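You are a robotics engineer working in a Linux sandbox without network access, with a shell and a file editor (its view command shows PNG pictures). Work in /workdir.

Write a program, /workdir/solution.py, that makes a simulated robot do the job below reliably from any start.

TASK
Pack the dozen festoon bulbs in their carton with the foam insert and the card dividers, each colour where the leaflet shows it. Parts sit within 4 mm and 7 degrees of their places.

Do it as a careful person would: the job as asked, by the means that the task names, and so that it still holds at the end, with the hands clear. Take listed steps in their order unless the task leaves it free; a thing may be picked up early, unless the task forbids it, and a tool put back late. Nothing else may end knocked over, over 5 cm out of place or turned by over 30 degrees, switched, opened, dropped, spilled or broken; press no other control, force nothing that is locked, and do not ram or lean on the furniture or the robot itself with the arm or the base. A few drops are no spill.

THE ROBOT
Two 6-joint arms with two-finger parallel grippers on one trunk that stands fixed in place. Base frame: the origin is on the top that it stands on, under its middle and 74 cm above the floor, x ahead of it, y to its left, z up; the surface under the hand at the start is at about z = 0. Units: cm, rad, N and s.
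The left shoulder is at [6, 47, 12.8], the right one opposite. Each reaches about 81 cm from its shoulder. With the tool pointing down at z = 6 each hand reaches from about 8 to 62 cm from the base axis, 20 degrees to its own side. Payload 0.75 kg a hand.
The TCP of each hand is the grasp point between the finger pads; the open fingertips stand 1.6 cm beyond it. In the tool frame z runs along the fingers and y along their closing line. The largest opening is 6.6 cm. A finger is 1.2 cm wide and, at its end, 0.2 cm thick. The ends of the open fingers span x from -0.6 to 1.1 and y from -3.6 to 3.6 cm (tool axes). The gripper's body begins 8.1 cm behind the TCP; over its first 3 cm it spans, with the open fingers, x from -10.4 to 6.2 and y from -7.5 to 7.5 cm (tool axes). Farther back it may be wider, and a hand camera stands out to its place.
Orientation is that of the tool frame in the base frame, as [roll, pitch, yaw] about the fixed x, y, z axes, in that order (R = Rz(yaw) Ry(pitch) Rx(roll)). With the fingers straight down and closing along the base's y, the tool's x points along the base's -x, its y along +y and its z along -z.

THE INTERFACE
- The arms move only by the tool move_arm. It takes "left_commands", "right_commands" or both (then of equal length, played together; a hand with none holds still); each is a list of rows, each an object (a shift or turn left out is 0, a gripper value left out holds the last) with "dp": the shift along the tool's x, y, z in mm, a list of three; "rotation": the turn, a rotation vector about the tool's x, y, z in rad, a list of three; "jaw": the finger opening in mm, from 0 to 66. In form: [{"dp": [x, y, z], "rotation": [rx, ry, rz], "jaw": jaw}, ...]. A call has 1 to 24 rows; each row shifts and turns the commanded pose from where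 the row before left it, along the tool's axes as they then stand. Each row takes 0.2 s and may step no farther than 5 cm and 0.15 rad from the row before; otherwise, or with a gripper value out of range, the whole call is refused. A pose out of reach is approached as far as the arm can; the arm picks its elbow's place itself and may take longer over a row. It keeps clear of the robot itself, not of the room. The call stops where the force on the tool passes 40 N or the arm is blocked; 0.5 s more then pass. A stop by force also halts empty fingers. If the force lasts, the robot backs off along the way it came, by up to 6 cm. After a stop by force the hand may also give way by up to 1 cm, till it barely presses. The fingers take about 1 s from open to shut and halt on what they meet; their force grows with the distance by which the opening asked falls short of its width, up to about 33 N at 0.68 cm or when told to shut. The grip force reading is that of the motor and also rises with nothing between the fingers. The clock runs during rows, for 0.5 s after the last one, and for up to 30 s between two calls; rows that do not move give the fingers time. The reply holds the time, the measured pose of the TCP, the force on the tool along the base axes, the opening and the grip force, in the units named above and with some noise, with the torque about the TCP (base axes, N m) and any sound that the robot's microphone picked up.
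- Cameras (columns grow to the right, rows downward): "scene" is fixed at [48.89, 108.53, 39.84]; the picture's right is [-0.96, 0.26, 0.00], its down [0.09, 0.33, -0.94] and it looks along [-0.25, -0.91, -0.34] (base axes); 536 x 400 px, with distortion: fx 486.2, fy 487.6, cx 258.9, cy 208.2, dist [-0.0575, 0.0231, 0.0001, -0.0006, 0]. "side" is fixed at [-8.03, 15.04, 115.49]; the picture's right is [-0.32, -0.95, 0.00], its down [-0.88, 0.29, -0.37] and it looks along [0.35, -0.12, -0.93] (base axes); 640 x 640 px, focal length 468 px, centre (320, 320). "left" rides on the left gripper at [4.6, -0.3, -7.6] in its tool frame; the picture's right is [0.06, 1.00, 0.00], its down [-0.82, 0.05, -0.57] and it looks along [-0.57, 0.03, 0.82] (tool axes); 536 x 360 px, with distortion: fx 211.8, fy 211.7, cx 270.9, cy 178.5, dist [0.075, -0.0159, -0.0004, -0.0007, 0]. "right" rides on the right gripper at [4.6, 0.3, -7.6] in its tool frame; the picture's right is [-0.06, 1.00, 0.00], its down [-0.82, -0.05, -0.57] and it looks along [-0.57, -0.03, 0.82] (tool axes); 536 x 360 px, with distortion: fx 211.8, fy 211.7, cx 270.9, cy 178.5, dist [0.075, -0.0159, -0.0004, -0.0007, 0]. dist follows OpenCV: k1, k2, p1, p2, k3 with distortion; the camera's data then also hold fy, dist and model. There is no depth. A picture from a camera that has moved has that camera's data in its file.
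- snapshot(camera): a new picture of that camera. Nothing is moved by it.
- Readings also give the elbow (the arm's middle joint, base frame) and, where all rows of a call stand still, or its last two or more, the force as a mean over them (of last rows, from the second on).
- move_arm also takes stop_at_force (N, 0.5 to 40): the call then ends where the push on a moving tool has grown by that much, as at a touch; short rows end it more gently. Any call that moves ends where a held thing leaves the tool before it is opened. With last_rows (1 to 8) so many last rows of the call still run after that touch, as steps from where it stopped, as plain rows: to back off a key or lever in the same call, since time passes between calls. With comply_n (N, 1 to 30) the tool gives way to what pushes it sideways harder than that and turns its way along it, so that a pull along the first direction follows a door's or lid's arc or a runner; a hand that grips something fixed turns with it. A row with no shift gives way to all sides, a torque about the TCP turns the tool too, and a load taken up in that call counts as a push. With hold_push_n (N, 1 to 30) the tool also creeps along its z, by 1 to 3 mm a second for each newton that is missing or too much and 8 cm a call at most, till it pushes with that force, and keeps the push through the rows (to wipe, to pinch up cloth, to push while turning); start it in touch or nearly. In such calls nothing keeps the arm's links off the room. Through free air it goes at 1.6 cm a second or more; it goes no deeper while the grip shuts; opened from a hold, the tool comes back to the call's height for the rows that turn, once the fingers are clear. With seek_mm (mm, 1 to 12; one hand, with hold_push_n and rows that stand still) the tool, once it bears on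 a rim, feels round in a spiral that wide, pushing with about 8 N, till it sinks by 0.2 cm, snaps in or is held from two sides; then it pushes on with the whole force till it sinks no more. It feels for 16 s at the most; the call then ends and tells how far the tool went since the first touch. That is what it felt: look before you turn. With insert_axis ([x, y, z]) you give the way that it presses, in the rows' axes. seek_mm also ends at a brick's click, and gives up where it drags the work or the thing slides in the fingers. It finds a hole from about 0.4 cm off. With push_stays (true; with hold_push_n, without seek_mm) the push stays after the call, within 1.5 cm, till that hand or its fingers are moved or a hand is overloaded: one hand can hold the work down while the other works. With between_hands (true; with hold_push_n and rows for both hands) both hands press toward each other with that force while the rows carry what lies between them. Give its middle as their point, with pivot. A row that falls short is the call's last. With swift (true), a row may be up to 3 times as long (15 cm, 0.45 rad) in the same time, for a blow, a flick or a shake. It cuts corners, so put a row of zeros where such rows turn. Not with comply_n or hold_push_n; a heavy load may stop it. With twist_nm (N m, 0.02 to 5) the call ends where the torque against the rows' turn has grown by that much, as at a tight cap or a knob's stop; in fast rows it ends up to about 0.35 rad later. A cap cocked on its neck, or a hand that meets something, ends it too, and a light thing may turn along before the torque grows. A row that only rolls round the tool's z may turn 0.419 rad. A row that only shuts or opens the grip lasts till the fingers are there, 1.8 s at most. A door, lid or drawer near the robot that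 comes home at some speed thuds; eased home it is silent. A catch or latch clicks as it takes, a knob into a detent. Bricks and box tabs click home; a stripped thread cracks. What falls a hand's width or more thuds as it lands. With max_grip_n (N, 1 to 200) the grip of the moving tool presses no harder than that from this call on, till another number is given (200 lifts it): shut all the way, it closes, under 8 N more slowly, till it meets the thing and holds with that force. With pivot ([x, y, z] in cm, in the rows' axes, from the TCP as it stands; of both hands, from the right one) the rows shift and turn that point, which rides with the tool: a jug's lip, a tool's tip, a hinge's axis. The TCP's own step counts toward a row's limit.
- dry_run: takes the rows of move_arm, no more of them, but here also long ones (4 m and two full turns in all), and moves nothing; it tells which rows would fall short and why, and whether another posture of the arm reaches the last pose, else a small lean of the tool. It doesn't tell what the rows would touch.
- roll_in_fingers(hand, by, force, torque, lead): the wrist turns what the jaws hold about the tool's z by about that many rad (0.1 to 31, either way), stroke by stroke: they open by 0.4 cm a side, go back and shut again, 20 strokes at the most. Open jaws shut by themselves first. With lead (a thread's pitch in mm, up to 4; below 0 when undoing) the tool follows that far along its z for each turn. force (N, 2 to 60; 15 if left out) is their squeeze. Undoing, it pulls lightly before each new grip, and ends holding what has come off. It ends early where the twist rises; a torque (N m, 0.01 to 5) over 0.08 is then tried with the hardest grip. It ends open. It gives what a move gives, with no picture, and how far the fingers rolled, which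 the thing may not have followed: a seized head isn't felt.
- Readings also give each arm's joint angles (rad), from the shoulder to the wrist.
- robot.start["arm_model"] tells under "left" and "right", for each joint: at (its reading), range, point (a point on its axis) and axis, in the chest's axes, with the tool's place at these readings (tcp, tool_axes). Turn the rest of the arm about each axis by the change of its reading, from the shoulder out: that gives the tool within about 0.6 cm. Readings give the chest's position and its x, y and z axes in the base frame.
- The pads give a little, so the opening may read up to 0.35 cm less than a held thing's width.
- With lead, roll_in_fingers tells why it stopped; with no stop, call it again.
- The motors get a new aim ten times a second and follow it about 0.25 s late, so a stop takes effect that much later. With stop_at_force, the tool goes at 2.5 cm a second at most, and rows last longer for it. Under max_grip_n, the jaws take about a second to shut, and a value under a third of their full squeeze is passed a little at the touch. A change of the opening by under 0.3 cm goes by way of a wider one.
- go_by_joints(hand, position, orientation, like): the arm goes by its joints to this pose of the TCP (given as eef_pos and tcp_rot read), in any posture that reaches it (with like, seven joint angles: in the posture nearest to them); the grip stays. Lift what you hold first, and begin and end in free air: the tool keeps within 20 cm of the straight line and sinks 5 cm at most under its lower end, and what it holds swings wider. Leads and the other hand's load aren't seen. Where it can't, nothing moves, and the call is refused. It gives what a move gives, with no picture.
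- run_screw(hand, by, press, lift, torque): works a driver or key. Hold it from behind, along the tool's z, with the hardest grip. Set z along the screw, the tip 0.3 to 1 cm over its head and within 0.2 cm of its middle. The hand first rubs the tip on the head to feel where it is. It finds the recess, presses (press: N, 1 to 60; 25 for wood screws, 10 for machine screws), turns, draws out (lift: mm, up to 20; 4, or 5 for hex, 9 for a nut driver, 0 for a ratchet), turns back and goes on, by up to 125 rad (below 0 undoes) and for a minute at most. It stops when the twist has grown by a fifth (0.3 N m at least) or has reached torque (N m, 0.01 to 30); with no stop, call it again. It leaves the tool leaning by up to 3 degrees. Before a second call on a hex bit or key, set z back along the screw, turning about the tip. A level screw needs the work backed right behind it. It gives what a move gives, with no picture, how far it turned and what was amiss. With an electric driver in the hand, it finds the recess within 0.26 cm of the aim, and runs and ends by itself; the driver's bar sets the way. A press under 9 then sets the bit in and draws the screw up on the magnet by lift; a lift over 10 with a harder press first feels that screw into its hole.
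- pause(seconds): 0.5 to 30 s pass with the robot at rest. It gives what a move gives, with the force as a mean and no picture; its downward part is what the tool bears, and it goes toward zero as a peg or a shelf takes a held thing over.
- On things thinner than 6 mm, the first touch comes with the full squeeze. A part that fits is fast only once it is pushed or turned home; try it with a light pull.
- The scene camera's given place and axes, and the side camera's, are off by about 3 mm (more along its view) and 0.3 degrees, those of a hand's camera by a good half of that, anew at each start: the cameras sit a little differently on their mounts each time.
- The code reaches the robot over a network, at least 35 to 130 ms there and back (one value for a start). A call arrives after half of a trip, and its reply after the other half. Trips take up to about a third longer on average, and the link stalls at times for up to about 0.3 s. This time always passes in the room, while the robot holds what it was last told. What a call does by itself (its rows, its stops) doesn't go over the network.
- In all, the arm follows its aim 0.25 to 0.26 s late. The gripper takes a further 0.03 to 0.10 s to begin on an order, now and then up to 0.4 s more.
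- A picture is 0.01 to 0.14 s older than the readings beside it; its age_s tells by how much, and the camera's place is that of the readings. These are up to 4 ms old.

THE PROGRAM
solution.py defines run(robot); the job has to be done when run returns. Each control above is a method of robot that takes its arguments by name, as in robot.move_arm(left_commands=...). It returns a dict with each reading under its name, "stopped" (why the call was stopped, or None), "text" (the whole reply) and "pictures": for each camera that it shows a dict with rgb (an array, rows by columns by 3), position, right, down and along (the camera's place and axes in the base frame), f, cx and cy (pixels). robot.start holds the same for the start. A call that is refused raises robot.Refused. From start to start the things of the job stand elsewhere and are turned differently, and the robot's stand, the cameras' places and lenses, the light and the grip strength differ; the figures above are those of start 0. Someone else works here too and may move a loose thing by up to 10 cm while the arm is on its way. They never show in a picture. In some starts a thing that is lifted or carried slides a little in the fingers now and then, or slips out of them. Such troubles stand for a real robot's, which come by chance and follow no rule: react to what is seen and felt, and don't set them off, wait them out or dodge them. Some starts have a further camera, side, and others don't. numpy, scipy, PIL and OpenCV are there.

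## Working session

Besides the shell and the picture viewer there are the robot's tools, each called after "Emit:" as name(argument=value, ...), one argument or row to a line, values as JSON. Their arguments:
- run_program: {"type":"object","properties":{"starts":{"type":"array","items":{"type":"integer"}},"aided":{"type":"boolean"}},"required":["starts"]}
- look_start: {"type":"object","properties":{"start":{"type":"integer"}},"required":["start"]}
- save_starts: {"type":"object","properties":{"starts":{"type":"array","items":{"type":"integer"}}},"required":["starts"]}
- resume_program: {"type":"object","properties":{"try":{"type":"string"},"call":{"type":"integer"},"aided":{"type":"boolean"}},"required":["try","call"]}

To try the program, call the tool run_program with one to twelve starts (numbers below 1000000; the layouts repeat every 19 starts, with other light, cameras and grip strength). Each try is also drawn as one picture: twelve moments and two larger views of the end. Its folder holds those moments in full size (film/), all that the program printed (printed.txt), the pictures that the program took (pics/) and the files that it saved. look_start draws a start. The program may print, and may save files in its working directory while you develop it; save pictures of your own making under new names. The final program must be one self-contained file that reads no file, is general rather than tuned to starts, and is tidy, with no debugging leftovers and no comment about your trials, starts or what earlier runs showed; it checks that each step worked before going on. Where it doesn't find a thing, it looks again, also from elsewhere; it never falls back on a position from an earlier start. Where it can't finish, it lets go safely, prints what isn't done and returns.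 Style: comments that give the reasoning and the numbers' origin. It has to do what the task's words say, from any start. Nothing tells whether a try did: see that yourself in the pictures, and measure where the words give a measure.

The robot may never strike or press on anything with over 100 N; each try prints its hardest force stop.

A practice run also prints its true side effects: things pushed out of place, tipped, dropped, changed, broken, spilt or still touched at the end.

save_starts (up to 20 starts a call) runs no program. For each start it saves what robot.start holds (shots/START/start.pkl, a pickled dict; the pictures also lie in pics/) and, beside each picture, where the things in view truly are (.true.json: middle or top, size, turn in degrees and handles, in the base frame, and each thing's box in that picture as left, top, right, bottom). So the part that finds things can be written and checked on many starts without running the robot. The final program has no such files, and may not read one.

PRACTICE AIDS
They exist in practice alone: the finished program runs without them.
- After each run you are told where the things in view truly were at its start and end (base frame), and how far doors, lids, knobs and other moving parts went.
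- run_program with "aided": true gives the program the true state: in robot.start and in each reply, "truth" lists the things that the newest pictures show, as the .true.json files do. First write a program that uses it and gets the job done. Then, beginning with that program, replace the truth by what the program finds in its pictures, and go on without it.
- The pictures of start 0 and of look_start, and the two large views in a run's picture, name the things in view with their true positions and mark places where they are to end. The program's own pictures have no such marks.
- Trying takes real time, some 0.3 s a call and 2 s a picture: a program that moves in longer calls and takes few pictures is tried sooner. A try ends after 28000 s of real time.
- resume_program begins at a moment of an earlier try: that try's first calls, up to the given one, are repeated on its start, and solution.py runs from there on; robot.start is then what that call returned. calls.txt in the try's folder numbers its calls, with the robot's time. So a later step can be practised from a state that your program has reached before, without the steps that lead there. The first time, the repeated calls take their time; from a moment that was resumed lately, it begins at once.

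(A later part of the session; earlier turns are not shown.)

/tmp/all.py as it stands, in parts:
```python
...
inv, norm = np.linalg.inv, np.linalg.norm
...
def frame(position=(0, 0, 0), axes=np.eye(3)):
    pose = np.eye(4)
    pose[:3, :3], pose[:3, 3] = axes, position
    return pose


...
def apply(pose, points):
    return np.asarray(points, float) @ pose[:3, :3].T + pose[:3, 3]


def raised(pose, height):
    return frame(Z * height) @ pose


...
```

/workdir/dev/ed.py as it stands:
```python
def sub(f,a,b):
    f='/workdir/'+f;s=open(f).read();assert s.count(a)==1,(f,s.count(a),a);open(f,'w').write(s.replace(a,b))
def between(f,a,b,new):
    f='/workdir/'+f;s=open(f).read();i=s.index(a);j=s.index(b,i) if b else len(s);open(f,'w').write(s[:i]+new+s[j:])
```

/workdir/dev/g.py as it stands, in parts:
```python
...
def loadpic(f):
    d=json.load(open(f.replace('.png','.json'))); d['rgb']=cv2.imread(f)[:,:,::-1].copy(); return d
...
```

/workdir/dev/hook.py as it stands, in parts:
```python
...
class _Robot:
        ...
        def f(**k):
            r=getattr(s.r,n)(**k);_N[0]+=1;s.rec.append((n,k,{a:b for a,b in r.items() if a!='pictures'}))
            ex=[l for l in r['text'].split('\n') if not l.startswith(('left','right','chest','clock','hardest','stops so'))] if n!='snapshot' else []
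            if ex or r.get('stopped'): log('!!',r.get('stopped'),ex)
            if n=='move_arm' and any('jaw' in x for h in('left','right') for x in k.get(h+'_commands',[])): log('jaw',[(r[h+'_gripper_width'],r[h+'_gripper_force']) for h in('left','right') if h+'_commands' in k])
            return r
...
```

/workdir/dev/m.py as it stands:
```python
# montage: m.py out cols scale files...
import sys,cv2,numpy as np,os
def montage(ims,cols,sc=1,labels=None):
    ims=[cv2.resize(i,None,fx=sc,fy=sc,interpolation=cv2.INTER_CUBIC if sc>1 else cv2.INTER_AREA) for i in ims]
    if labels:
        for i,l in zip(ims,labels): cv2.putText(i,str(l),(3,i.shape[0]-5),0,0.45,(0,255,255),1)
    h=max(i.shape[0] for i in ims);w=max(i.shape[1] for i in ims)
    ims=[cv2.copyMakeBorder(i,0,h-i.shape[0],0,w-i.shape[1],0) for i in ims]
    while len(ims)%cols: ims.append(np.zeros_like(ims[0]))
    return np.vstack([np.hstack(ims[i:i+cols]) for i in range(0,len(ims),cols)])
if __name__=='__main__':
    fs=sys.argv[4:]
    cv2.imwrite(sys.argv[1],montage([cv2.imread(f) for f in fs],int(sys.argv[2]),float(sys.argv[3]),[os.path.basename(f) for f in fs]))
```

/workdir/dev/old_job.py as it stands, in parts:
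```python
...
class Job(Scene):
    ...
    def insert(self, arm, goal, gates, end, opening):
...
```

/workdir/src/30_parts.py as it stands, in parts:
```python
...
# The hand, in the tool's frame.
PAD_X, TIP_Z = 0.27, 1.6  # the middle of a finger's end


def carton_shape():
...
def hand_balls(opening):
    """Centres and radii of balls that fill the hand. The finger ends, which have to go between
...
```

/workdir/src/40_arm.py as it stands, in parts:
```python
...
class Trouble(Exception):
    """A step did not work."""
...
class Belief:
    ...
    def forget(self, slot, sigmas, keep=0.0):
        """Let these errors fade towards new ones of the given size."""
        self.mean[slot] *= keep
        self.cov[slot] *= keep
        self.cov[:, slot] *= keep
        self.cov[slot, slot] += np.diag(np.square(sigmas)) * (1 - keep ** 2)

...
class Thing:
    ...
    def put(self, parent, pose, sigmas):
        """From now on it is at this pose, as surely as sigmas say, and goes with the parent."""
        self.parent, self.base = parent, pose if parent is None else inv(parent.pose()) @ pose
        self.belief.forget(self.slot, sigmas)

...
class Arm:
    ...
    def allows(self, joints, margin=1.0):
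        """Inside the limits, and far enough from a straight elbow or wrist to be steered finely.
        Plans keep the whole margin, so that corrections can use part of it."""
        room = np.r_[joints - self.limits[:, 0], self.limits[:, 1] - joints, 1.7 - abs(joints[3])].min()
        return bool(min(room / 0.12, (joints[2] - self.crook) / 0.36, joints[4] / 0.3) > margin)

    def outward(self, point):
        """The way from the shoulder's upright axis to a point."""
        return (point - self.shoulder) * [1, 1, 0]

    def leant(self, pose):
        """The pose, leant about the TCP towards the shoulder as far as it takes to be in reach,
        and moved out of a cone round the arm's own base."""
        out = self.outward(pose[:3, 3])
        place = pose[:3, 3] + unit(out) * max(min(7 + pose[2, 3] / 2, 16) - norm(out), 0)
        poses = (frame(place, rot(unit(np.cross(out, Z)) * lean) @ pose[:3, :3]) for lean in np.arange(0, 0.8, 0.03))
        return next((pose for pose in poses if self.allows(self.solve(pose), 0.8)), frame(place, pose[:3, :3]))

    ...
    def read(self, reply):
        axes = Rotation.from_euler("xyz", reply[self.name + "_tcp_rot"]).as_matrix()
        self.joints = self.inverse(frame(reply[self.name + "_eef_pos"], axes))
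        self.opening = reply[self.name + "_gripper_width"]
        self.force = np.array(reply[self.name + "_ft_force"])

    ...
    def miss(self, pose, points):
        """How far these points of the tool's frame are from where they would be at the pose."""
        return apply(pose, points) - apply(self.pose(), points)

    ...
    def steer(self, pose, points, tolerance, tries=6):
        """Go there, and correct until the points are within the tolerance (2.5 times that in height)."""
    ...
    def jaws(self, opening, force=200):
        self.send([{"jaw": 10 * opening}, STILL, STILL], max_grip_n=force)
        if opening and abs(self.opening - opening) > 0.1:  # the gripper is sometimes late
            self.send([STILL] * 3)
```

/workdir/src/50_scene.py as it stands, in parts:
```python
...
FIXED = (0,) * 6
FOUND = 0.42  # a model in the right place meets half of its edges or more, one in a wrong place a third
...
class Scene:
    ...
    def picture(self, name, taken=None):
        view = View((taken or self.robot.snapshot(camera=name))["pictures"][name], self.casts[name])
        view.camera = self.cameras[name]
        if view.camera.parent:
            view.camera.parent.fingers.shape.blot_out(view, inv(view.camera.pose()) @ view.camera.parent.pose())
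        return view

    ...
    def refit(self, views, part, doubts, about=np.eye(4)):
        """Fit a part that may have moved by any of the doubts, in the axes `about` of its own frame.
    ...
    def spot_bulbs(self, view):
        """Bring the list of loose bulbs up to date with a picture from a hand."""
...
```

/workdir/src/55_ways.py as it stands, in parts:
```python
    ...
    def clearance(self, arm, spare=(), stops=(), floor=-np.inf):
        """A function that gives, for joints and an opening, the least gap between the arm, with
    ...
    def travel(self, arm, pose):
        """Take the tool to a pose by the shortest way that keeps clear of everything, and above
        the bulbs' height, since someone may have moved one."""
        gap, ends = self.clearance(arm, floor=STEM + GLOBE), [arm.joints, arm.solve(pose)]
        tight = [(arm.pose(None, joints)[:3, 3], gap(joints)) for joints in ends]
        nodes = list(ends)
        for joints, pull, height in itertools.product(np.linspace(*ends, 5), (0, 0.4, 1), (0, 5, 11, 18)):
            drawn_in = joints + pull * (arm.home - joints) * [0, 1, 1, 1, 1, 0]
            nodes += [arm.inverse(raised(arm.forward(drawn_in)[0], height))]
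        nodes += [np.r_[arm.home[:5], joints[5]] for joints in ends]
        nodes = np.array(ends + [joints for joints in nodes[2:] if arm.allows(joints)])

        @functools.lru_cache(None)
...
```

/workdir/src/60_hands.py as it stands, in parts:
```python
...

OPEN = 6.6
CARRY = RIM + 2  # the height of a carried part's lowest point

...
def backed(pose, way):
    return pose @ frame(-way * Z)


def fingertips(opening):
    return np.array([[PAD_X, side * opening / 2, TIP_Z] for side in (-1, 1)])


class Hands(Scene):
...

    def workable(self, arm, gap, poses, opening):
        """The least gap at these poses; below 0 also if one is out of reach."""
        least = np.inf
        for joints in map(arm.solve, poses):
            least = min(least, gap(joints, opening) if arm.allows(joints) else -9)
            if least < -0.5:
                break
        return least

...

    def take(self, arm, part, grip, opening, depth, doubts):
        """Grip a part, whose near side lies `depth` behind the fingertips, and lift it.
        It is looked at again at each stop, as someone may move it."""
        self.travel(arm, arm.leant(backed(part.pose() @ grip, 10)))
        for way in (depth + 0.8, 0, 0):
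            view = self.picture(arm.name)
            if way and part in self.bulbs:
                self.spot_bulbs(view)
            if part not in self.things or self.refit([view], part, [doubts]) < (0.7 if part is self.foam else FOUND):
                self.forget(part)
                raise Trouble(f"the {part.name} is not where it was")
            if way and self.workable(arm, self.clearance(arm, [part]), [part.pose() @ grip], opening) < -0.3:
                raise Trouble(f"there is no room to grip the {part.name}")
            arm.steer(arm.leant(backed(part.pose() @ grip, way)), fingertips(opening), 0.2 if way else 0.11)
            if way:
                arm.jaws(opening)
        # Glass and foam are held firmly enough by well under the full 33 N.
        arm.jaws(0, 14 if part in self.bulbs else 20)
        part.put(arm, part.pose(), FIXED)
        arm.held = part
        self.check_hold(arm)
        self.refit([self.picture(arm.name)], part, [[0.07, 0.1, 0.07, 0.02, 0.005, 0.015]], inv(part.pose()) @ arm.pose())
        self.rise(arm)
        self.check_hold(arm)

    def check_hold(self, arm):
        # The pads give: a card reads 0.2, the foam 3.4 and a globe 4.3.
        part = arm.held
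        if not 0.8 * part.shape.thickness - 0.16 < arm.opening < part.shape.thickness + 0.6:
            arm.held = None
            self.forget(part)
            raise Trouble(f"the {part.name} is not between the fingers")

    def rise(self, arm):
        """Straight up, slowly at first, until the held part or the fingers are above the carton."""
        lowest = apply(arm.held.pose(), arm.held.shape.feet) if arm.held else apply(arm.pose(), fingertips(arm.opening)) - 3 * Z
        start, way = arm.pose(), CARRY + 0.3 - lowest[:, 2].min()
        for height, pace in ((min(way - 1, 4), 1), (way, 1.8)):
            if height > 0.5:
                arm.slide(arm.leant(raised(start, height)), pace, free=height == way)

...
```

```bash
cd /workdir && cat dev/hook.py dev/state.py dev/lib1.py dev/sim.py dev/build.sh dev/tr.sh; cat /tmp/t.py
```

```text
# ===== DEV HOOK (not in the final program) =====
import time as _time, traceback as _tb, pickle as _pk, os as _os
np.set_printoptions(precision=2,suppress=True,linewidth=200)
_L=open('log.txt','w',buffering=1);_N=[0];_LAST={};_T0=_time.time()
def log(*a): print(_N[0],' '.join(' '.join(map(str,a)).split()).replace('[ ','['),file=_L)
def _draw(view,shapes,poses,sc=2):
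    im=cv2.resize(view.rgb[:,:,::-1].clip(0,255).astype('u1'),None,fx=sc,fy=sc,interpolation=cv2.INTER_CUBIC)
    for k,s in enumerate(shapes):
        if not len(s.edges): continue
        P,px,n,look,ol=visible_edges(view,shapes,poses,k,5)
        if not len(P): continue
        w,su=edge_candidates(view,px,n,look,ol,6);m=(su*np.exp(-.5*(w/.7)**2)).max(1)
        for p,a in zip(px,m): cv2.circle(im,tuple((((p+.5)*sc-.5)*16).astype(int).tolist()),20,(0,255,0) if a>.12 else (255,0,255),-1,cv2.LINE_AA,4)
    return im
_align=align
def align(sights,poses_at,mean,cov):
    r=_align(sights,poses_at,mean,cov);_LAST.setdefault('a',(sights,poses_at(r[0])));return r
def _six(T):
    s=six_of(T);s[3:]=Rotation.from_matrix(T[:3,:3]).as_euler('xyz',degrees=True);return s
_fit=Scene.fit
def _s6(T): return ' '.join('%.2f'%x for x in _six(T)[:3])+' / '+' '.join('%.1f'%x for x in _six(T)[3:])
def _f(self,views,things,*a,**k):
    _LAST.pop('a',None);rel=lambda t:inv(self.bench.pose())@t.pose()
    watch=[m.held for m in self.arms if m.held]or[x for x in [views[0].camera.parent] if x]+[t for t in things if hasattr(t.shape,'colour')][:1];b=[rel(x) for x in watch]
    if _LAST.get('n')!=_N[0]: _LAST['n']=_N[0];open(f'st{_N[0]}.z','wb').write(dump_state(self))
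    r=_fit(self,views,things,*a,**k)
    log('FIT','+'.join(v.camera.name[:2] for v in views),' '.join(f'{t.name[:2]}{100*r[t]:.0f}' for t in self.things if t in r),*[f'| {x.name[:5]} {_s6(rel(x))} d{rel(x)[:3,3]-p[:3,3]} {np.degrees(norm(six_of(inv(p)@rel(x))[3:])):.1f}' for x,p in zip(watch,b)])
    if 'a' in _LAST:
        for (v,shp),p in zip(*_LAST['a']): cv2.imwrite(f'o{_N[0]:04d}_{v.camera.name}.jpg',_draw(v,shp,p),[1,85])
    return r
Scene.fit=_f
def _trace(cls,name):
    f=getattr(cls,name)
    def g(self,*a,**k):
        log('>',name,*[x.name if hasattr(x,'name') else x for x in a if hasattr(x,'name') or isinstance(x,(int,float,str))],'t=%.0f'%(_time.time()-_T0))
        try:
            r=f(self,*a,**k)
            if name=='sink' and not r: log('BLOCKED')
            if name=='check_seat': log('SEAT',a[0].name,_s6(inv(self.site.pose())@a[0].pose()))
            return r
        except Trouble as e: log('TROUBLE in',name,e);raise
    setattr(cls,name,g)
for _n in [n for n in [*vars(Job),*vars(Hands)] if n[0]!='_' and n not in('strain','slot','proud','aim','workable','check_hold','bulb_grips','turned_for_cell','steps','persist','track') and callable(getattr(Job,n))]+['travel']: _trace(Job,_n)
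_track=Job.track
def _t(self,arm,*a,**k):
    p=arm.held;b=inv(arm.pose())@p.pose();r=_track(self,arm,*a,**k);d=inv(arm.pose())@p.pose()@inv(b)
    log('TRACK' if norm(d[:3,3])<.25 and norm(six_of(d)[3:])<.04 else 'SLID',p.name,'%.2f'%r,_s6(d),'proud %.2f'%self.proud(p));return r
Job.track=_t
_steer=Arm.steer
def _s(self,pose,points,*a,**k):
    n=_N[0];r=_steer(self,pose,np.array(points),*a,**k);m=self.miss(pose,points);log('steer',_N[0]-n,'miss',m.mean(0),'max %.2f'%norm(m,axis=1).max(),'F',self.force);return r
Arm.steer=_s
_follow=Arm.follow
def _fo(self,path,*a,**k):
    _follow(self,path,*a,**k);log('  mv',self.name,len(path),'dq',(path[-1]-self.joints)*1e3,'dp',self.forward(path[-1])[0][:3,3]-self.forward(self.joints)[0][:3,3],'F',self.force,'w',self.opening)
Arm.follow=_fo
class _Robot:
    def __init__(s,r): s.r=r;s.start=r.start;s.Refused=r.Refused;s.rec=[]
    def __getattr__(s,n):
        def f(**k):
            r=getattr(s.r,n)(**k);_N[0]+=1;s.rec.append((n,k,{a:b for a,b in r.items() if a!='pictures'}))
            ex=[l for l in r['text'].split('\n') if not l.startswith(('left','right','chest','clock','hardest','stops so'))] if n!='snapshot' else []
            if ex or r.get('stopped'): log('!!',r.get('stopped'),ex)
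            if n=='move_arm' and any('jaw' in x for h in('left','right') for x in k.get(h+'_commands',[])): log('jaw',[(r[h+'_gripper_width'],r[h+'_gripper_force']) for h in('left','right') if h+'_commands' in k])
            return r
        return f
_init=Scene.__init__
def _i(self,robot): _LAST['job']=self;_init(self,robot)
Scene.__init__=_i
_run=run
def run(robot):
    R=_Robot(robot);_pk.dump(dict(robot.start),open('start.pkl','wb'))
    try: _run(R)
    except Exception: print(_tb.format_exc()[-900:]);log(_tb.format_exc())
    j=_LAST['job']
    for t in j.things: log('END',t.name,_six(inv(j.bench.pose())@t.pose()))
    log('bench',_six(j.bench.pose()));_pk.dump(R.rec,open('rec.pkl','wb'));print('calls',_N[0],'real %.0f s'%(_time.time()-_T0))


import pickle as _pk, zlib as _zl
def _fixed_things(J): return [J.left,J.right,J.left.camera,J.right.camera,J.left.fingers,J.right.fingers,J.feet,J.bench,J.carton,J.tray,J.rack,*J.cards,J.leaflet,J.foam,J.site,*[J.cameras[n] for n in J.fixed]]
def dump_state(J):
    A=_fixed_things(J)+J.bulbs;ix=lambda t:None if t is None else A.index(t);k=np.flatnonzero(np.diag(J.belief.cov))
    return _zl.compress(_pk.dumps(dict(mean=J.belief.mean,k=k,cov=J.belief.cov[np.ix_(k,k)],things=[ix(t) for t in J.things],
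      arms=[(a.joints,a.aim,a.bias,a.opening,ix(a.held)) for a in J.arms],all=[(ix(t.parent),t.base,t.slot,getattr(t.shape,'colour',None)) for t in A[2:]])))
def load_state(J,z):
    d=_pk.loads(_zl.decompress(z));A=_fixed_things(J)
    for p,b,s,c in d['all'][len(A)-2:]: A.append(Thing(J.belief,COLOURS[c]+' bulb',BulbShape(c)));A[-1].seen_from=25
    for t,(p,b,s,c) in zip(A[2:],d['all']): t.parent,t.base,t.slot=None if p is None else A[p],b,s
    for a,(q,aim,bias,w,h) in zip(J.arms,d['arms']): a.joints,a.aim,a.bias,a.opening,a.held=q,aim,bias,w,None if h is None else A[h]
    J.things=[A[k] for k in d['things']];J.belief.mean=d['mean'];J.belief.cov=np.zeros((len(d['mean']),)*2);J.belief.cov[np.ix_(d['k'],d['k'])]=d['cov']
import sys,time;sys.path.insert(0,'/workdir/dev')
from g import *
from m import montage
import glob as _g
open('/tmp/all.py','w').write(_s:=''.join(open(f).read() for f in sorted(_g.glob('/workdir/src/*.py'))));exec(compile(_s,'/tmp/all.py','exec'))
np.set_printoptions(precision=3,suppress=True,linewidth=170)
def draw(view,shapes,poses,sc=2):
    im=cv2.resize(view.rgb[:,:,::-1].clip(0,255).astype('u1'),None,fx=sc,fy=sc,interpolation=cv2.INTER_CUBIC)
    for k,s in enumerate(shapes):
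        if not len(s.edges): continue
        P,px,n,look,ol=visible_edges(view,shapes,poses,k,5)
        if not len(P): continue
        w,su=edge_candidates(view,px,n,look,ol,6);m=(su*np.exp(-.5*(w/.7)**2)).max(1)
        for p,a in zip(px,m): cv2.circle(im,tuple((((p+.5)*sc-.5)*16).astype(int).tolist()),14,(0,255,0) if a>.12 else (255,0,255),-1,cv2.LINE_AA,4)
    cv2.drawContours(im,[(c*sc).astype('i4') for c in cv2.findContours(view.free,1,1)[0]],-1,(255,128,0),1)
    return im
IMS=[]
_align=align
def align(sights,poses_at,mean,cov):
    r=_align(sights,poses_at,mean,cov)
    if DRAW:
        for (v,shp),p in zip(sights,poses_at(r[0])): IMS.append(draw(v,shp,p,DRAW))
    return r
DRAW=0
class Fake:
    class Refused(Exception): pass
    def __init__(s,i): s.start=start(i)
def sh(d): return ' '.join(f'{t.name[:2]}{v:.2f}' for t,v in d.items())
exec(open('/workdir/dev/state.py').read())
def at(run,n):
    """the job just before the fit at call n of a run, and the views taken for it"""
    d=glob.glob(f'/workdir/runs/{run}')[0];R=Fake(0);R.start=pickle.load(open(d+'/start.pkl','rb'));J=Job(R);load_state(J,open(f'{d}/st{n}.z','rb').read());V=[]
    while (fs:=glob.glob(f'{d}/pics/{n:03d}_*.png')) and n:
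        name=fs[0].split('_')[-1][:-4];V.insert(0,J.picture(name,{'pictures':{name:loadpic(fs[0])}}));n-=1
    return J,V
# kinematic dry run: no pictures after the start, perfect moves; tests planning only
import lib1
from lib1 import *
class Dry(Fake):
    def __init__(s,i):
        s.start=start(i);s.r={k:v for k,v in s.start.items()};s.n=0;s.rows=0
        s.T={h:frame(s.r[h+'_eef_pos'],Rotation.from_euler('xyz',s.r[h+'_tcp_rot']).as_matrix()) for h in('left','right')}
    def snapshot(s,camera): return s.start
    def move_arm(s,**k):
        s.n+=1
        for h in s.T:
            for row in k.get(h+'_commands',[]):
                dp,ro=np.array(row.get('dp',[0,0,0]))/10,row.get('rotation',[0,0,0]);assert norm(dp)<5 and norm(ro)<.15
                s.T[h]=s.T[h]@frame(dp,rot(ro));s.rows+=1
                if 'jaw' in row: s.r[h+'_gripper_width']=row['jaw']/10 or s.width
            s.r[h+'_eef_pos']=s.T[h][:3,3];s.r[h+'_tcp_rot']=Rotation.from_matrix(s.T[h][:3,:3]).as_euler('xyz')
        return s.r
LY5,LY13=0,1.57
Arm.lag=lambda *a:0
def make(i):
    R=Dry(i);J=Job(R);V=[J.picture(n,R.start) for n in J.fixed+['left','right']]
    J.spot_bench(V);J.spot_foam(V[:-2])
    for v in V: J.fit([v],J.landmarks())
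    J.spot_leaflet(V)
    J.find_foam=lambda:0;J.fit=lambda views,things:{t:1 for t in things};J.picture=lambda n,t=None:V[-1];J.spot_bulbs=lambda v:None
    J.read_chart=lambda v:[0,1,2,3,2,3,0,1,1,0,3,2]
    for c,p,ax in pickle.load(open('bulbs.pkl','rb'))[i%19]:
        if p[2]<3: ax=rot(Z*{5:LY5,13:LY13}[i%19])@rot(Y*LYING);p=p+1.65*ax[:,2]
        b=J.add(COLOURS[c]+' bulb',BulbShape(c),J.bench,frame(p-origin(i)-[0,3,0],ax));b.seen_from=30
    tk=J.take
    def take(arm,part,*a,**k): R.width={'f':3.44,'l':.19,'s':.19}.get(part.name[0],4.4);return tk(arm,part,*a,**k)
    J.take=take
    return R,J
if __name__=='__main__':
  for i in map(int,sys.argv[1:]):
    R,J=make(i);t=time.time();J.survey=lambda w:0;import traceback;lib1.print=lambda *a:print(i,*a,[f.name for f in traceback.extract_tb(sys.exc_info()[2])]);sb=J.stand_bulb
    J.stand_bulb=lambda arm:(sb(arm),print(i,'stand',arm.name,J.site.pose()[:2,3].round()))
    for what,*st in J.steps(J.read_chart(0)):
        try: J.persist(*st,tries=2)
        except Trouble as e: print(i,'FAILED',what,e)
    print(i,'done',R.n,R.rows,'%.0f s'%(time.time()-t),flush=True)
#!/bin/bash
cd /workdir; cat src/*.py > solution.py; [ "$1" = final ] || cat dev/state.py dev/hook.py >> solution.py; python3 -m py_compile solution.py && wc -l solution.py
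#!/bin/bash
# summary of troubles in runs with this prefix
for d in /workdir/runs/$1*; do echo "== $(basename $d) $(tail -1 $d/printed.txt)"; grep -E "TROUBLE in (pack|recover|find|tidy)|!!|BLOCKED|Traceback$2" $d/log.txt | cut -c1-130 | head -${3:-14}; done
exec(open('/workdir/dev/lib1.py').read())
np.set_printoptions(precision=2,suppress=True,linewidth=170)
for n in (623,627,629):
    J,V=at('014_start24',n);J.spot_bulbs(V[0]);b=[b for b in J.loose_bulbs() if b.shape.colour==0][0];print(n,b.pose()[:3,3],b.pose()[:3,2])
    DRAW=2;print(J.refit(V,b,[[.3,.3,.3,.02,.02,.1]],frame(axes=b.pose()[:3,:3].T)),b.pose()[:3,3],b.pose()[:3,2]);DRAW=0
k=np.arange(800);z=1-(k+.5)/400;U=np.c_[np.sqrt(1-z*z)[:,None]*np.c_[np.cos(2.4*k),np.sin(2.4*k)],z]
for run,ns in (('014_start24',(337,340,350,378,412,444,632,641,718)),('014_start27',(391,427,453,482,508,537,603,612,619,648)),('014_start32',(525,581,584,737))):
  for n in ns:
    J,V=at(run,n);b=J.right.held;u=b.pose()[:3,2];t=time.time();M=np.array([J.neck_match(v,b,np.r_[[u],U]) for v in V]);m=M.sum(0);k=m.argmax()
    print(run[-2:],n,len(V),'gain %.2f'%(m[k]-m[0]),M[:,k]-M[:,0],'turn %.0f'%np.degrees(angle_between(u,np.r_[[u],U][k])),'%.2fs'%(time.time()-t))
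cv2.imwrite('/tmp/a.png',np.hstack([i[:500,250:820] for i in IMS[:3]]))
```

```bash
cd /workdir; d=runs/014_start24; ls $d/pics | wc -l; ls $d/pics | head -12; ls $d/pics | tail -4; cat dev/g.py
```

```text
440
000_left.json
000_left.png
000_right.json
000_right.png
000_scene.json
000_scene.png
000_side.json
000_side.png
005_side.json
005_side.png
006_scene.json
006_scene.png
779_left.json
779_left.png
780_right.json
780_right.png
import pickle,json,glob,numpy as np,cv2
def start(i): return pickle.load(open(f'/workdir/shots/{i}/start.pkl','rb'))
def truth(i):
    T={}
    for f in glob.glob(f'/workdir/shots/{i}/pics/*.true.json'):
        for t in json.load(open(f))['things']: T[(t['name'],tuple(t['centre']))]=t
    return [T[k] for k in sorted(T)]
def loadpic(f):
    d=json.load(open(f.replace('.png','.json'))); d['rgb']=cv2.imread(f)[:,:,::-1].copy(); return d
def proj(p,X):
    X=np.asarray(X,float);R=np.array([p['right'],p['down'],p['along']]);c=(X-p['position'])@R.T
    x=c[...,0]/c[...,2];y=c[...,1]/c[...,2];k1,k2,p1,p2,k3=p.get('dist',[0]*5);r=x*x+y*y;g=1+k1*r+k2*r*r+k3*r**3
    return np.stack([p['f']*(x*g+2*p1*x*y+p2*(r+2*x*x))+p['cx'],p.get('fy',p['f'])*(y*g+p1*(r+2*y*y)+2*p2*x*y)+p['cy']],-1)
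def ortho(p,x0,x1,y0,y1,z,res):
    xs=np.arange(x1,x0,-res);ys=np.arange(y1,y0,-res)
    X,Y=np.meshgrid(xs,ys,indexing='ij');uv=proj(p,np.stack([X,Y,X*0+z],-1)).astype('f4')
    return cv2.remap(p['rgb'],uv[...,0],uv[...,1],cv2.INTER_CUBIC)[:,:,::-1].copy()
def origin(i):
    c=min([t['centre'] for t in truth(i) if t['name']=='long divider'],key=lambda c:c[1]); return np.array([c[0],c[1]-21.,0])
```

```bash
cd /workdir && d=runs/014_start24; ls $d/pics | grep png | sed 's/.png//' | tr '\n' ' ' | cut -c1-2500; echo; ls $d | grep '^st[0-9]' | sed 's/st//;s/.z//' | sort -n | tr '\n' ' '; df -h /workdir | tail -1; du -sh runs
```

```text
000_left 000_right 000_scene 000_side 005_side 006_scene 007_left 008_right 012_right 014_right 015_side 016_scene 018_left 022_left 026_left 032_left 034_left 044_left 045_right 047_left 048_right 057_left 058_right 076_left 077_right 084_left 088_left 091_left 093_left 100_left 101_right 109_left 110_right 116_left 117_right 123_left 124_right 128_left 131_left 133_left 136_left 142_left 143_right 150_left 151_right 157_left 158_right 164_left 165_right 170_left 173_left 176_left 178_left 183_left 184_right 189_left 190_right 202_left 203_right 209_left 210_right 216_right 220_right 225_right 227_right 232_right 233_left 241_right 242_left 253_right 254_left 259_left 260_right 266_left 269_left 271_left 273_left 278_left 279_right 284_left 285_right 296_left 297_right 302_left 303_right 305_left 309_left 311_left 313_left 317_left 318_right 323_left 324_right 335_left 336_right 341_left 342_right 344_right 348_right 350_right 352_right 355_right 358_right 362_right 365_right 369_right 376_right 377_left 380_right 391_right 396_left 397_right 399_right 403_right 411_right 414_right 419_right 420_left 422_right 432_right 437_left 438_right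 440_right 444_right 447_right 449_right 455_right 456_left 458_right 464_right 469_left 470_right 473_right 477_right 481_right 483_right 488_right 489_left 492_right 501_right 506_left 507_right 510_right 513_right 515_right 519_right 524_right 525_left 527_right 531_right 536_left 537_right 539_right 543_right 546_right 548_right 553_right 554_left 556_right 562_right 567_left 568_right 572_right 576_right 580_right 582_right 587_right 588_left 591_right 596_right 602_left 603_right 605_right 608_right 610_right 612_right 616_right 617_left 619_right 624_right 630_left 631_right 634_right 638_right 642_right 644_right 649_right 650_left 653_right 663_right 668_left 669_right 675_right 680_right 682_right 685_right 693_right 694_left 707_right 710_right 716_right 719_right 721_right 724_right 729_right 730_left 732_right 742_right 747_left 748_right 751_right 754_right 756_right 760_right 766_right 767_left 769_right 774_right 779_left 780_right 

6 9 11 15 18 21 26 28 36 39 48 64 69 72 75 77 83 91 98 104 107 110 112 114 120 128 134 140 144 147 150 152 157 163 175 181 186 190 195 197 202 211 222 228 233 236 238 240 245 251 262 268 270 273 275 277 282 288 299 305 307 310 312 314 316 319 323 326 330 337 340 350 356 358 362 369 372 378 380 389 395 397 401 404 406 412 414 420 426 428 432 436 438 444 447 455 461 464 467 469 473 478 480 484 490 492 495 498 500 506 508 514 520 523 527 531 533 539 542 547 553 555 558 560 562 567 569 574 580 583 587 591 593 599 602 611 617 623 627 629 632 641 653 656 661 664 666 669 675 677 687 693 695 698 700 704 711 713 718 724 /dev/vda        252G  2.6G   79G   4% /
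933M	runs
```

```bash
cd /workdir && python3 - <<'E'
exec(open('dev/ed.py').read())
s=open('dev/lib1.py').read();i=s.index("    while (fs:=")
s=s[:i]+'''    rec=pickle.load(open(d+'/rec.pkl','rb'));fs=sorted((f for f in glob.glob(d+'/pics/*.png') if '/000_' not in f),key=lambda f:int(f.split('/')[-1].split('_')[0]))
    pics=dict(zip([k+1 for k,r in enumerate(rec) if r[0]=='snapshot'],fs))
    while n in pics:
        name=pics[n].split('_')[-1][:-4];V.insert(0,J.picture(name,{'pictures':{name:loadpic(pics[n])}}));n-=1
    return J,V
'''
open('dev/lib1.py','w').write(s)
E
cat dev/ed.py; OMP_NUM_THREADS=1 python3 /tmp/t.py
```

```text
def sub(f,a,b):
    f='/workdir/'+f;s=open(f).read();assert s.count(a)==1,(f,s.count(a),a);open(f,'w').write(s.replace(a,b))
def between(f,a,b,new):
    f='/workdir/'+f;s=open(f).read();i=s.index(a);j=s.index(b,i) if b else len(s);open(f,'w').write(s[:i]+new+s[j:])
623 [ 23.27 -47.05   2.25] [ 0.97 -0.15  0.19]
0.9454545454545454 [ 22.87 -46.86   1.87] [ 0.97 -0.16  0.2 ]
627 [ 23.1  -46.99   2.25] [ 0.97 -0.15  0.19]
0.8933333333333333 [ 23.04 -46.78   1.92] [ 0.97 -0.14  0.21]
629 [ 23.11 -46.97   2.24] [ 0.97 -0.15  0.19]
0.8666666666666667 [ 23.11 -46.89   2.  ] [ 0.97 -0.15  0.21]
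24 337 2 gain 0.91 [0.48 0.43] turn 8 0.09s
24 340 1 gain 0.38 [0.38] turn 7 0.03s
24 350 1 gain 1.27 [1.27] turn 84 0.03s
24 378 2 gain 0.00 [0. 0.] turn 0 0.09s
24 412 2 gain 0.60 [0.01 0.6 ] turn 8 0.10s
24 444 2 gain 0.11 [ 0.25 -0.13] turn 16 0.07s
24 632 1 gain 1.33 [1.33] turn 24 0.04s
24 641 2 gain 1.85 [1.2  0.65] turn 22 0.05s
24 718 1 gain 0.16 [0.16] turn 5 0.02s
27 391 2 gain 0.17 [0.04 0.13] turn 3 0.07s
27 427 2 gain 0.00 [0. 0.] turn 0 0.06s
27 453 2 gain 12.38 [11.81  0.58] turn 113 0.06s
27 482 2 gain 0.18 [0.16 0.02] turn 3 0.06s
27 508 2 gain 0.16 [0.16 0.  ] turn 4 0.05s
27 537 2 gain 0.80 [0.26 0.53] turn 8 0.07s
27 603 2 gain 0.00 [0. 0.] turn 0 0.07s
27 612 1 gain 0.56 [0.56] turn 86 0.03s
27 619 2 gain 2.77 [0.77 2.  ] turn 25 0.08s
27 648 2 gain 0.86 [0.18 0.68] turn 8 0.09s
32 525 2 gain 0.91 [0.64 0.27] turn 15 0.08s
32 581 2 gain 0.94 [0.54 0.41] turn 18 0.10s
32 584 1 gain 0.20 [0.2] turn 78 0.08s
32 737 2 gain 0.87 [0.19 0.67] turn 11 0.14s
```

View /tmp/a.png

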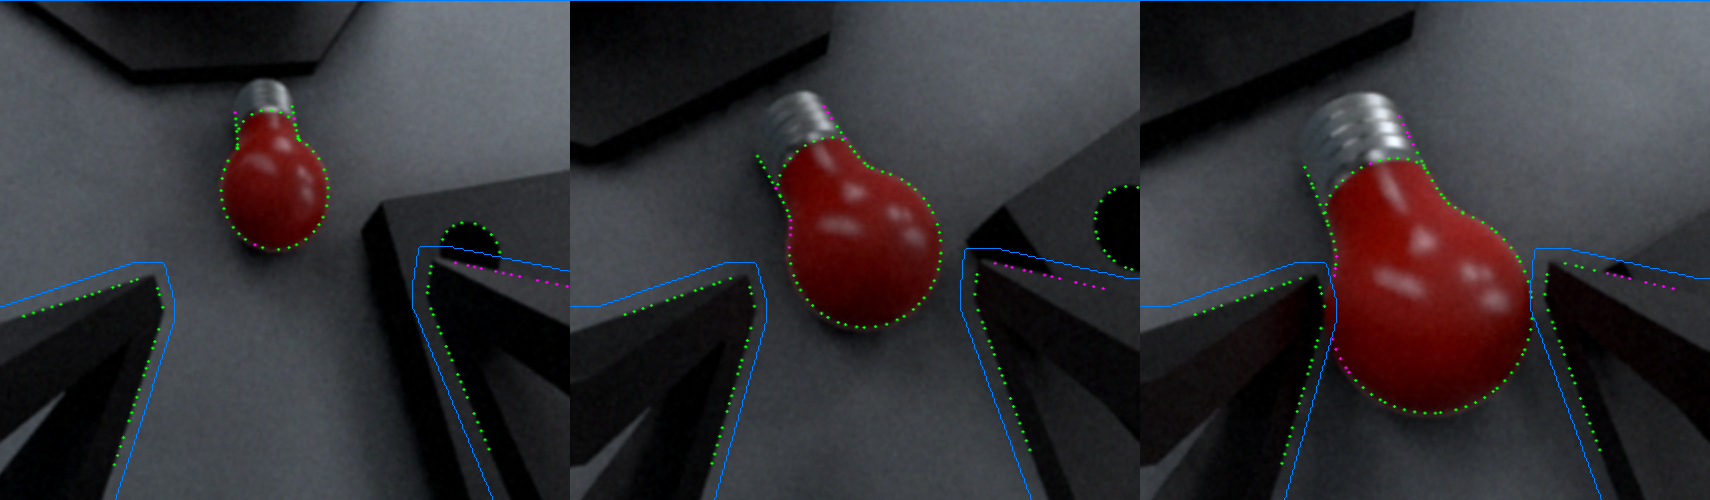

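```bash
cd /workdir && cat dev/cmp.py; for r in 24 27 32; do echo == $r; OMP_NUM_THREADS=1 python3 dev/cmp.py 014_start$r | cut -c1-1800; done
```

```text
import pickle,re,sys,glob,numpy as np
from scipy.spatial.transform import Rotation as R
for d in sorted(glob.glob(f'/workdir/runs/{sys.argv[1]}*')):
    r=pickle.load(open(d+'/rec.pkl','rb'));L=open(d+'/log.txt').read().split('\n');print('==',d[-11:])
    b=np.array([l for l in L if re.match(r'\d+ bench',l)][0].split('[')[1].strip(']').split(),float);B=R.from_euler('xyz',b[3:],degrees=True)
    out=''
    for i,l in enumerate(L):
        if re.match(r'\d+ > take (left|right) \w+ bulb',l): out+='\n'+l.split()[0]+' '+l.split()[4][0]+':'
        m=re.match(r'(\d+) (TRACK|SLID) (\w+) bulb ([\d.]+)',l)
        if not m: continue
        n=int(m[1]);c=m[3];F=[x for x in L[i-2:i] if x.startswith(f'{n} FIT')]
        F=[x for x in F if f'{c[:2]}{round(100*float(m[4]))} ' in x] or F
        p=np.array(F[0].split('|')[1].split(' d[')[0].replace('/','').split()[-6:],float);ax=(B*R.from_euler('xyz',p[3:],degrees=True)).apply([0,0,1]);cen=B.apply(p[:3])+b[:3]-1.65*ax
        T=[t for k in (1,2) for t in r[n-k][2].get('truth',[]) if c in t['name'] and r[n-k][0]=='snapshot'];t=min(T,key=lambda t:np.linalg.norm(t['centre']-cen)) if T else None
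        if t is None or np.linalg.norm(t['centre']-cen)>3: out+=f' | {n} {np.degrees(np.arccos(min(ax[2],1))):.0f}/?';continue
        out+=f" | {n} {np.degrees(np.arccos(min(ax[2],1))):.0f}/{t['tilt']} "+','.join('%.0f'%(10*x) for x in cen-t['centre'])
    print(out)
== 24
== 014_start24

317 r: | 337 1/1 -2,-0,0 | 340 1/1 -1,-0,0 | 350 6/0 1,2,-1
356 y: | 378 5/4 -2,-1,-0 | 380 1/1 -1,-0,-1 | 389 0/2 -1,-0,-0
395 g: | 412 1/? | 414 1/? | 420 0/?
426 b: | 444 1/1 -1,-2,-1 | 447 1/1 -0,-2,-0 | 455 0/0 -1,-2,-1
461 g: | 478 2/2 -1,-1,1 | 480 0/1 -2,-0,-0 | 484 0/1 -2,0,0
490 b: | 506 1/1 -2,-2,1 | 508 0/2 -1,-1,0 | 514 0/2 -1,-1,0
520 r: | 539 2/1 -1,-2,0 | 542 1/1 -1,-2,-1 | 547 0/0 -0,-1,-1
553 y: | 567 1/0 -0,-2,0 | 569 1/0 -0,-2,1 | 574 0/0 -1,-1,1
581 y: | 599 6/5 -2,-1,1 | 602 1/0 -2,-1,-0 | 611 0/1 -2,-1,1
619 r: | 641 0/19 -3,-5,-2
648 r:
653 r:
658 b: | 675 1/? | 677 0/? | 687 0/?
693 g: | 711 1/0 -1,0,2 | 713 1/0 -1,0,1 | 718 7/0 1,-3,1
== 27
== 014_start27

374 r: | 391 0/1 -2,0,-1 | 393 0/1 -2,1,-0 | 398 0/1 -2,0,-1
405 r: | 427 0/1 -1,0,-0 | 434 1/92 9,14,-17 | 444 2/106 12,12,-22 | 453 0/108 1,14,-23
459 r:
461 r: | 482 0/0 1,1,-1 | 485 7/72 -10,-11,-15 | 494 0/92 -12,-13,-19 | 508 9/93 -13,2,-20
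517 y: | 537 1/1 -2,-3,1 | 540 1/0 -2,-2,0 | 548 1/1 -2,-3,-0
555 g: | 574 1/1 -1,-2,-1 | 577 1/2 -0,-0,-1 | 582 1/1 0,-1,-2
588 b: | 603 1/? | 606 1/? | 612 14/? | 619 13/? | 621 0/? | 626 0/?
632 g: | 648 1/1 -2,0,1 | 650 1/1 -2,-0,0 | 654 1/1 -2,0,-0
660 b:
674 b: | 689 0/1 -2,-1,1 | 691 2/0 -1,0,0 | 697 0/2 -1,1,1
703 r:
706 r:
711 r:
780 r:
791 r:
826 r:
849 y: | 879 2/1 0,-2,1 | 883 1/1 -1,-1,-0 | 888 0/1 -1,-1,0
895 y: | 914 1/1 -2,-0,-2 | 916 0/0 -3,1,-1 | 922 0/1 -3,-0,-1
931 r:
937 b: | 961 1/2 -3,-2,1
968 b: | 986 1/1 -2,-0,-1 | 989 0/0 -2,0,-1 | 995 1/1 -3,0,1
1001 g:
1028 g:
== 32
== 014_start32

354 r: | 371 1/0 -2,4,0 | 373 0/1 -3,5,-0 | 377 0/1 -2,5,0
383 y: | 398 4/3 -2,4,0 | 401 1/1 -2,4,0 | 406 0/2 -2,5,-0 | 412 0/2 -2,4,-1 | 414 0/1 -2,4,-0 | 420 0/2 -3,4,1
426 g:
427 g: | 441 0/0 -2,4,0 | 443 1/0 -2,4,-0 | 448 0/1 -2,4,-1
454 b: | 471 1/1 -0,3,-1 | 473 0/0 -1,3,-0 | 479 0/1 -1,3,-1
485 g: | 506 1/1 -2,3,1 | 509 1/0 -2,4,0 | 518 14/2 0,7,1 | 525 1/11 -2,5,-1
532 g: | 549 1/? | 551 0/? | 556 1/?
562 b: | 581 7/? | 584 7/? | 594 0/?
600 r: | 623 1/0 -2,3,-0 | 625 1/0 -2,4,-1 | 632 0/1 -2,4,-0
638 y: | 655 0/0 -0,3,-0 | 657 1/1 -1,3,-0 | 662 0/1 -1,4,0
669 y: | 690 5/5 -3,3,1 | 695 0/1 -3,3,0 | 705 0/1 -3,3,1
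714 r: | 737 1/2 0,3,-1
744 r: | 766 0/1 -4,5,-1 | 769 1/1 -6,4,-2 | 778 0/0 -5,4,-1
784 b: | 808 0/0 -3,2,-0 | 811 0/0 -3,3,-0 | 817 0/0 -3,3,0
823 g:
825 g:
888 g:
896 g:
896 g:
896 g:
```

```bash
cd /workdir
python3 - <<'E'
exec(open('dev/ed.py').read())
sub('src/55_ways.py','''        tight = [''','''        if self.clearance(arm)(ends[1]) < 0 or not arm.allows(ends[1], 0.3):
            raise Trouble(f"the {arm.name} arm has no room where it is to go")
        tight = [''')
sub('src/40_arm.py','''    def leant(self, pose):''','''    def berth(self, pose):
        """How far the hand, with the space between its fingers, stays from that axis."""
        balls = np.r_[hand_balls(OPEN), hand_balls(0)]
        return (norm(self.outward(apply(pose, balls[:, :3])), axis=1) - balls[:, 3]).min()

    def leant(self, pose):''')
sub('src/30_parts.py','''PAD_X, TIP_Z = 0.27, 1.6  # the middle of a finger's end
''','''PAD_X, TIP_Z = 0.27, 1.6  # the middle of a finger's end
OPEN = 6.6
''')
sub('src/60_hands.py','OPEN = 6.6\n','')
sub('src/60_hands.py','''def fingertips(''','''def stops_round(arm, pose):
    """Where the hand stops as it comes down to grip at this pose, and as it lifts."""
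    return [arm.leant(stop) for stop in (backed(pose, 10), backed(pose, 4), pose, raised(pose, 4), raised(pose, CARRY))]


def fingertips(''')
between('src/60_hands.py','    def take(self','    def check_hold','''    def take(self, arm, part, grip, opening, depth, doubts):
        """Grip a part, whose near side lies `depth` behind the fingertips, and lift it.
        It is looked at again at each stop, as someone may move it; the doubts are in the room's axes."""
        planned = part.pose()
        self.travel(arm, stops_round(arm, planned @ grip)[0])
        for way in (depth + 0.8, 0, 0):
            view = self.picture(arm.name)
            if way and part in self.bulbs:
                self.spot_bulbs(view)
            share = part in self.things and self.refit([view], part, [doubts], frame(axes=part.pose()[:3, :3].T))
            if share < (0.7 if part is self.foam else FOUND):
                self.forget(part)
                raise Trouble(f"the {part.name} is not where it was")
            pose = part.pose() @ grip
            if way and self.workable(arm, self.clearance(arm, [part]), stops_round(arm, pose), opening, 0.5) < -0.3:
                raise Trouble(f"there is no room to grip the {part.name}")
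            with contextlib.suppress(OutOfReach):
                arm.steer(arm.leant(backed(pose, way)), fingertips(opening), 0.2 if way else 0.11)
            if norm(arm.miss(arm.leant(backed(pose, way)), fingertips(opening)), axis=1).max() > 0.6:
                raise Trouble(f"the fingers did not get round the {part.name}")
            if way:
                arm.jaws(opening)
        # Glass and foam are held firmly enough by well under the full 33 N.
        arm.jaws(0, 14 if part in self.bulbs else 20)
        part.put(arm, part.pose(), FIXED)
        arm.held = part
        self.check_hold(arm)
        self.refit([self.picture(arm.name)], part, [[0.07, 0.1, 0.07, 0.02, 0.005, 0.015]], inv(part.pose()) @ arm.pose())
        self.rise(arm)
        self.check_hold(arm)

'''.replace('''        planned = part.pose()
''','').replace('planned @ grip','part.pose() @ grip'))
sub('src/60_hands.py','def workable(self, arm, gap, poses, opening):','def workable(self, arm, gap, poses, opening, margin=0.8):')
sub('src/60_hands.py','if arm.allows(joints) else -9)','if arm.allows(joints, margin) else -9)')
E
sed -n 1,200p src/60_hands.py | grep -n "def "
```

```text
10:def grip_at(point, axes, reach):
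15:def backed(pose, way):
19:def stops_round(arm, pose):
24:def fingertips(opening):
29:    def __init__(self, robot):
33:    def workable(self, arm, gap, poses, opening, margin=0.8):
42:    def watch(self, worker, heading, poses):
52:    def take(self, arm, part, grip, opening, depth, doubts):
82:    def check_hold(self, arm):
90:    def rise(self, arm):
98:    def track(self, arm, alone=False):
105:    def aim(self, arm, height, twist=FIXED):
109:    def hold(self, arm, height, tolerance, twist=FIXED):
113:    def sink(self, arm, pose):
127:    def proud(self, part):
131:    def let_go(self, arm, opening):
138:    def check_seat(self, part, doubts, play):
149:    def recover(self):
162:    def persist(self, step, *details, tries=6):
```

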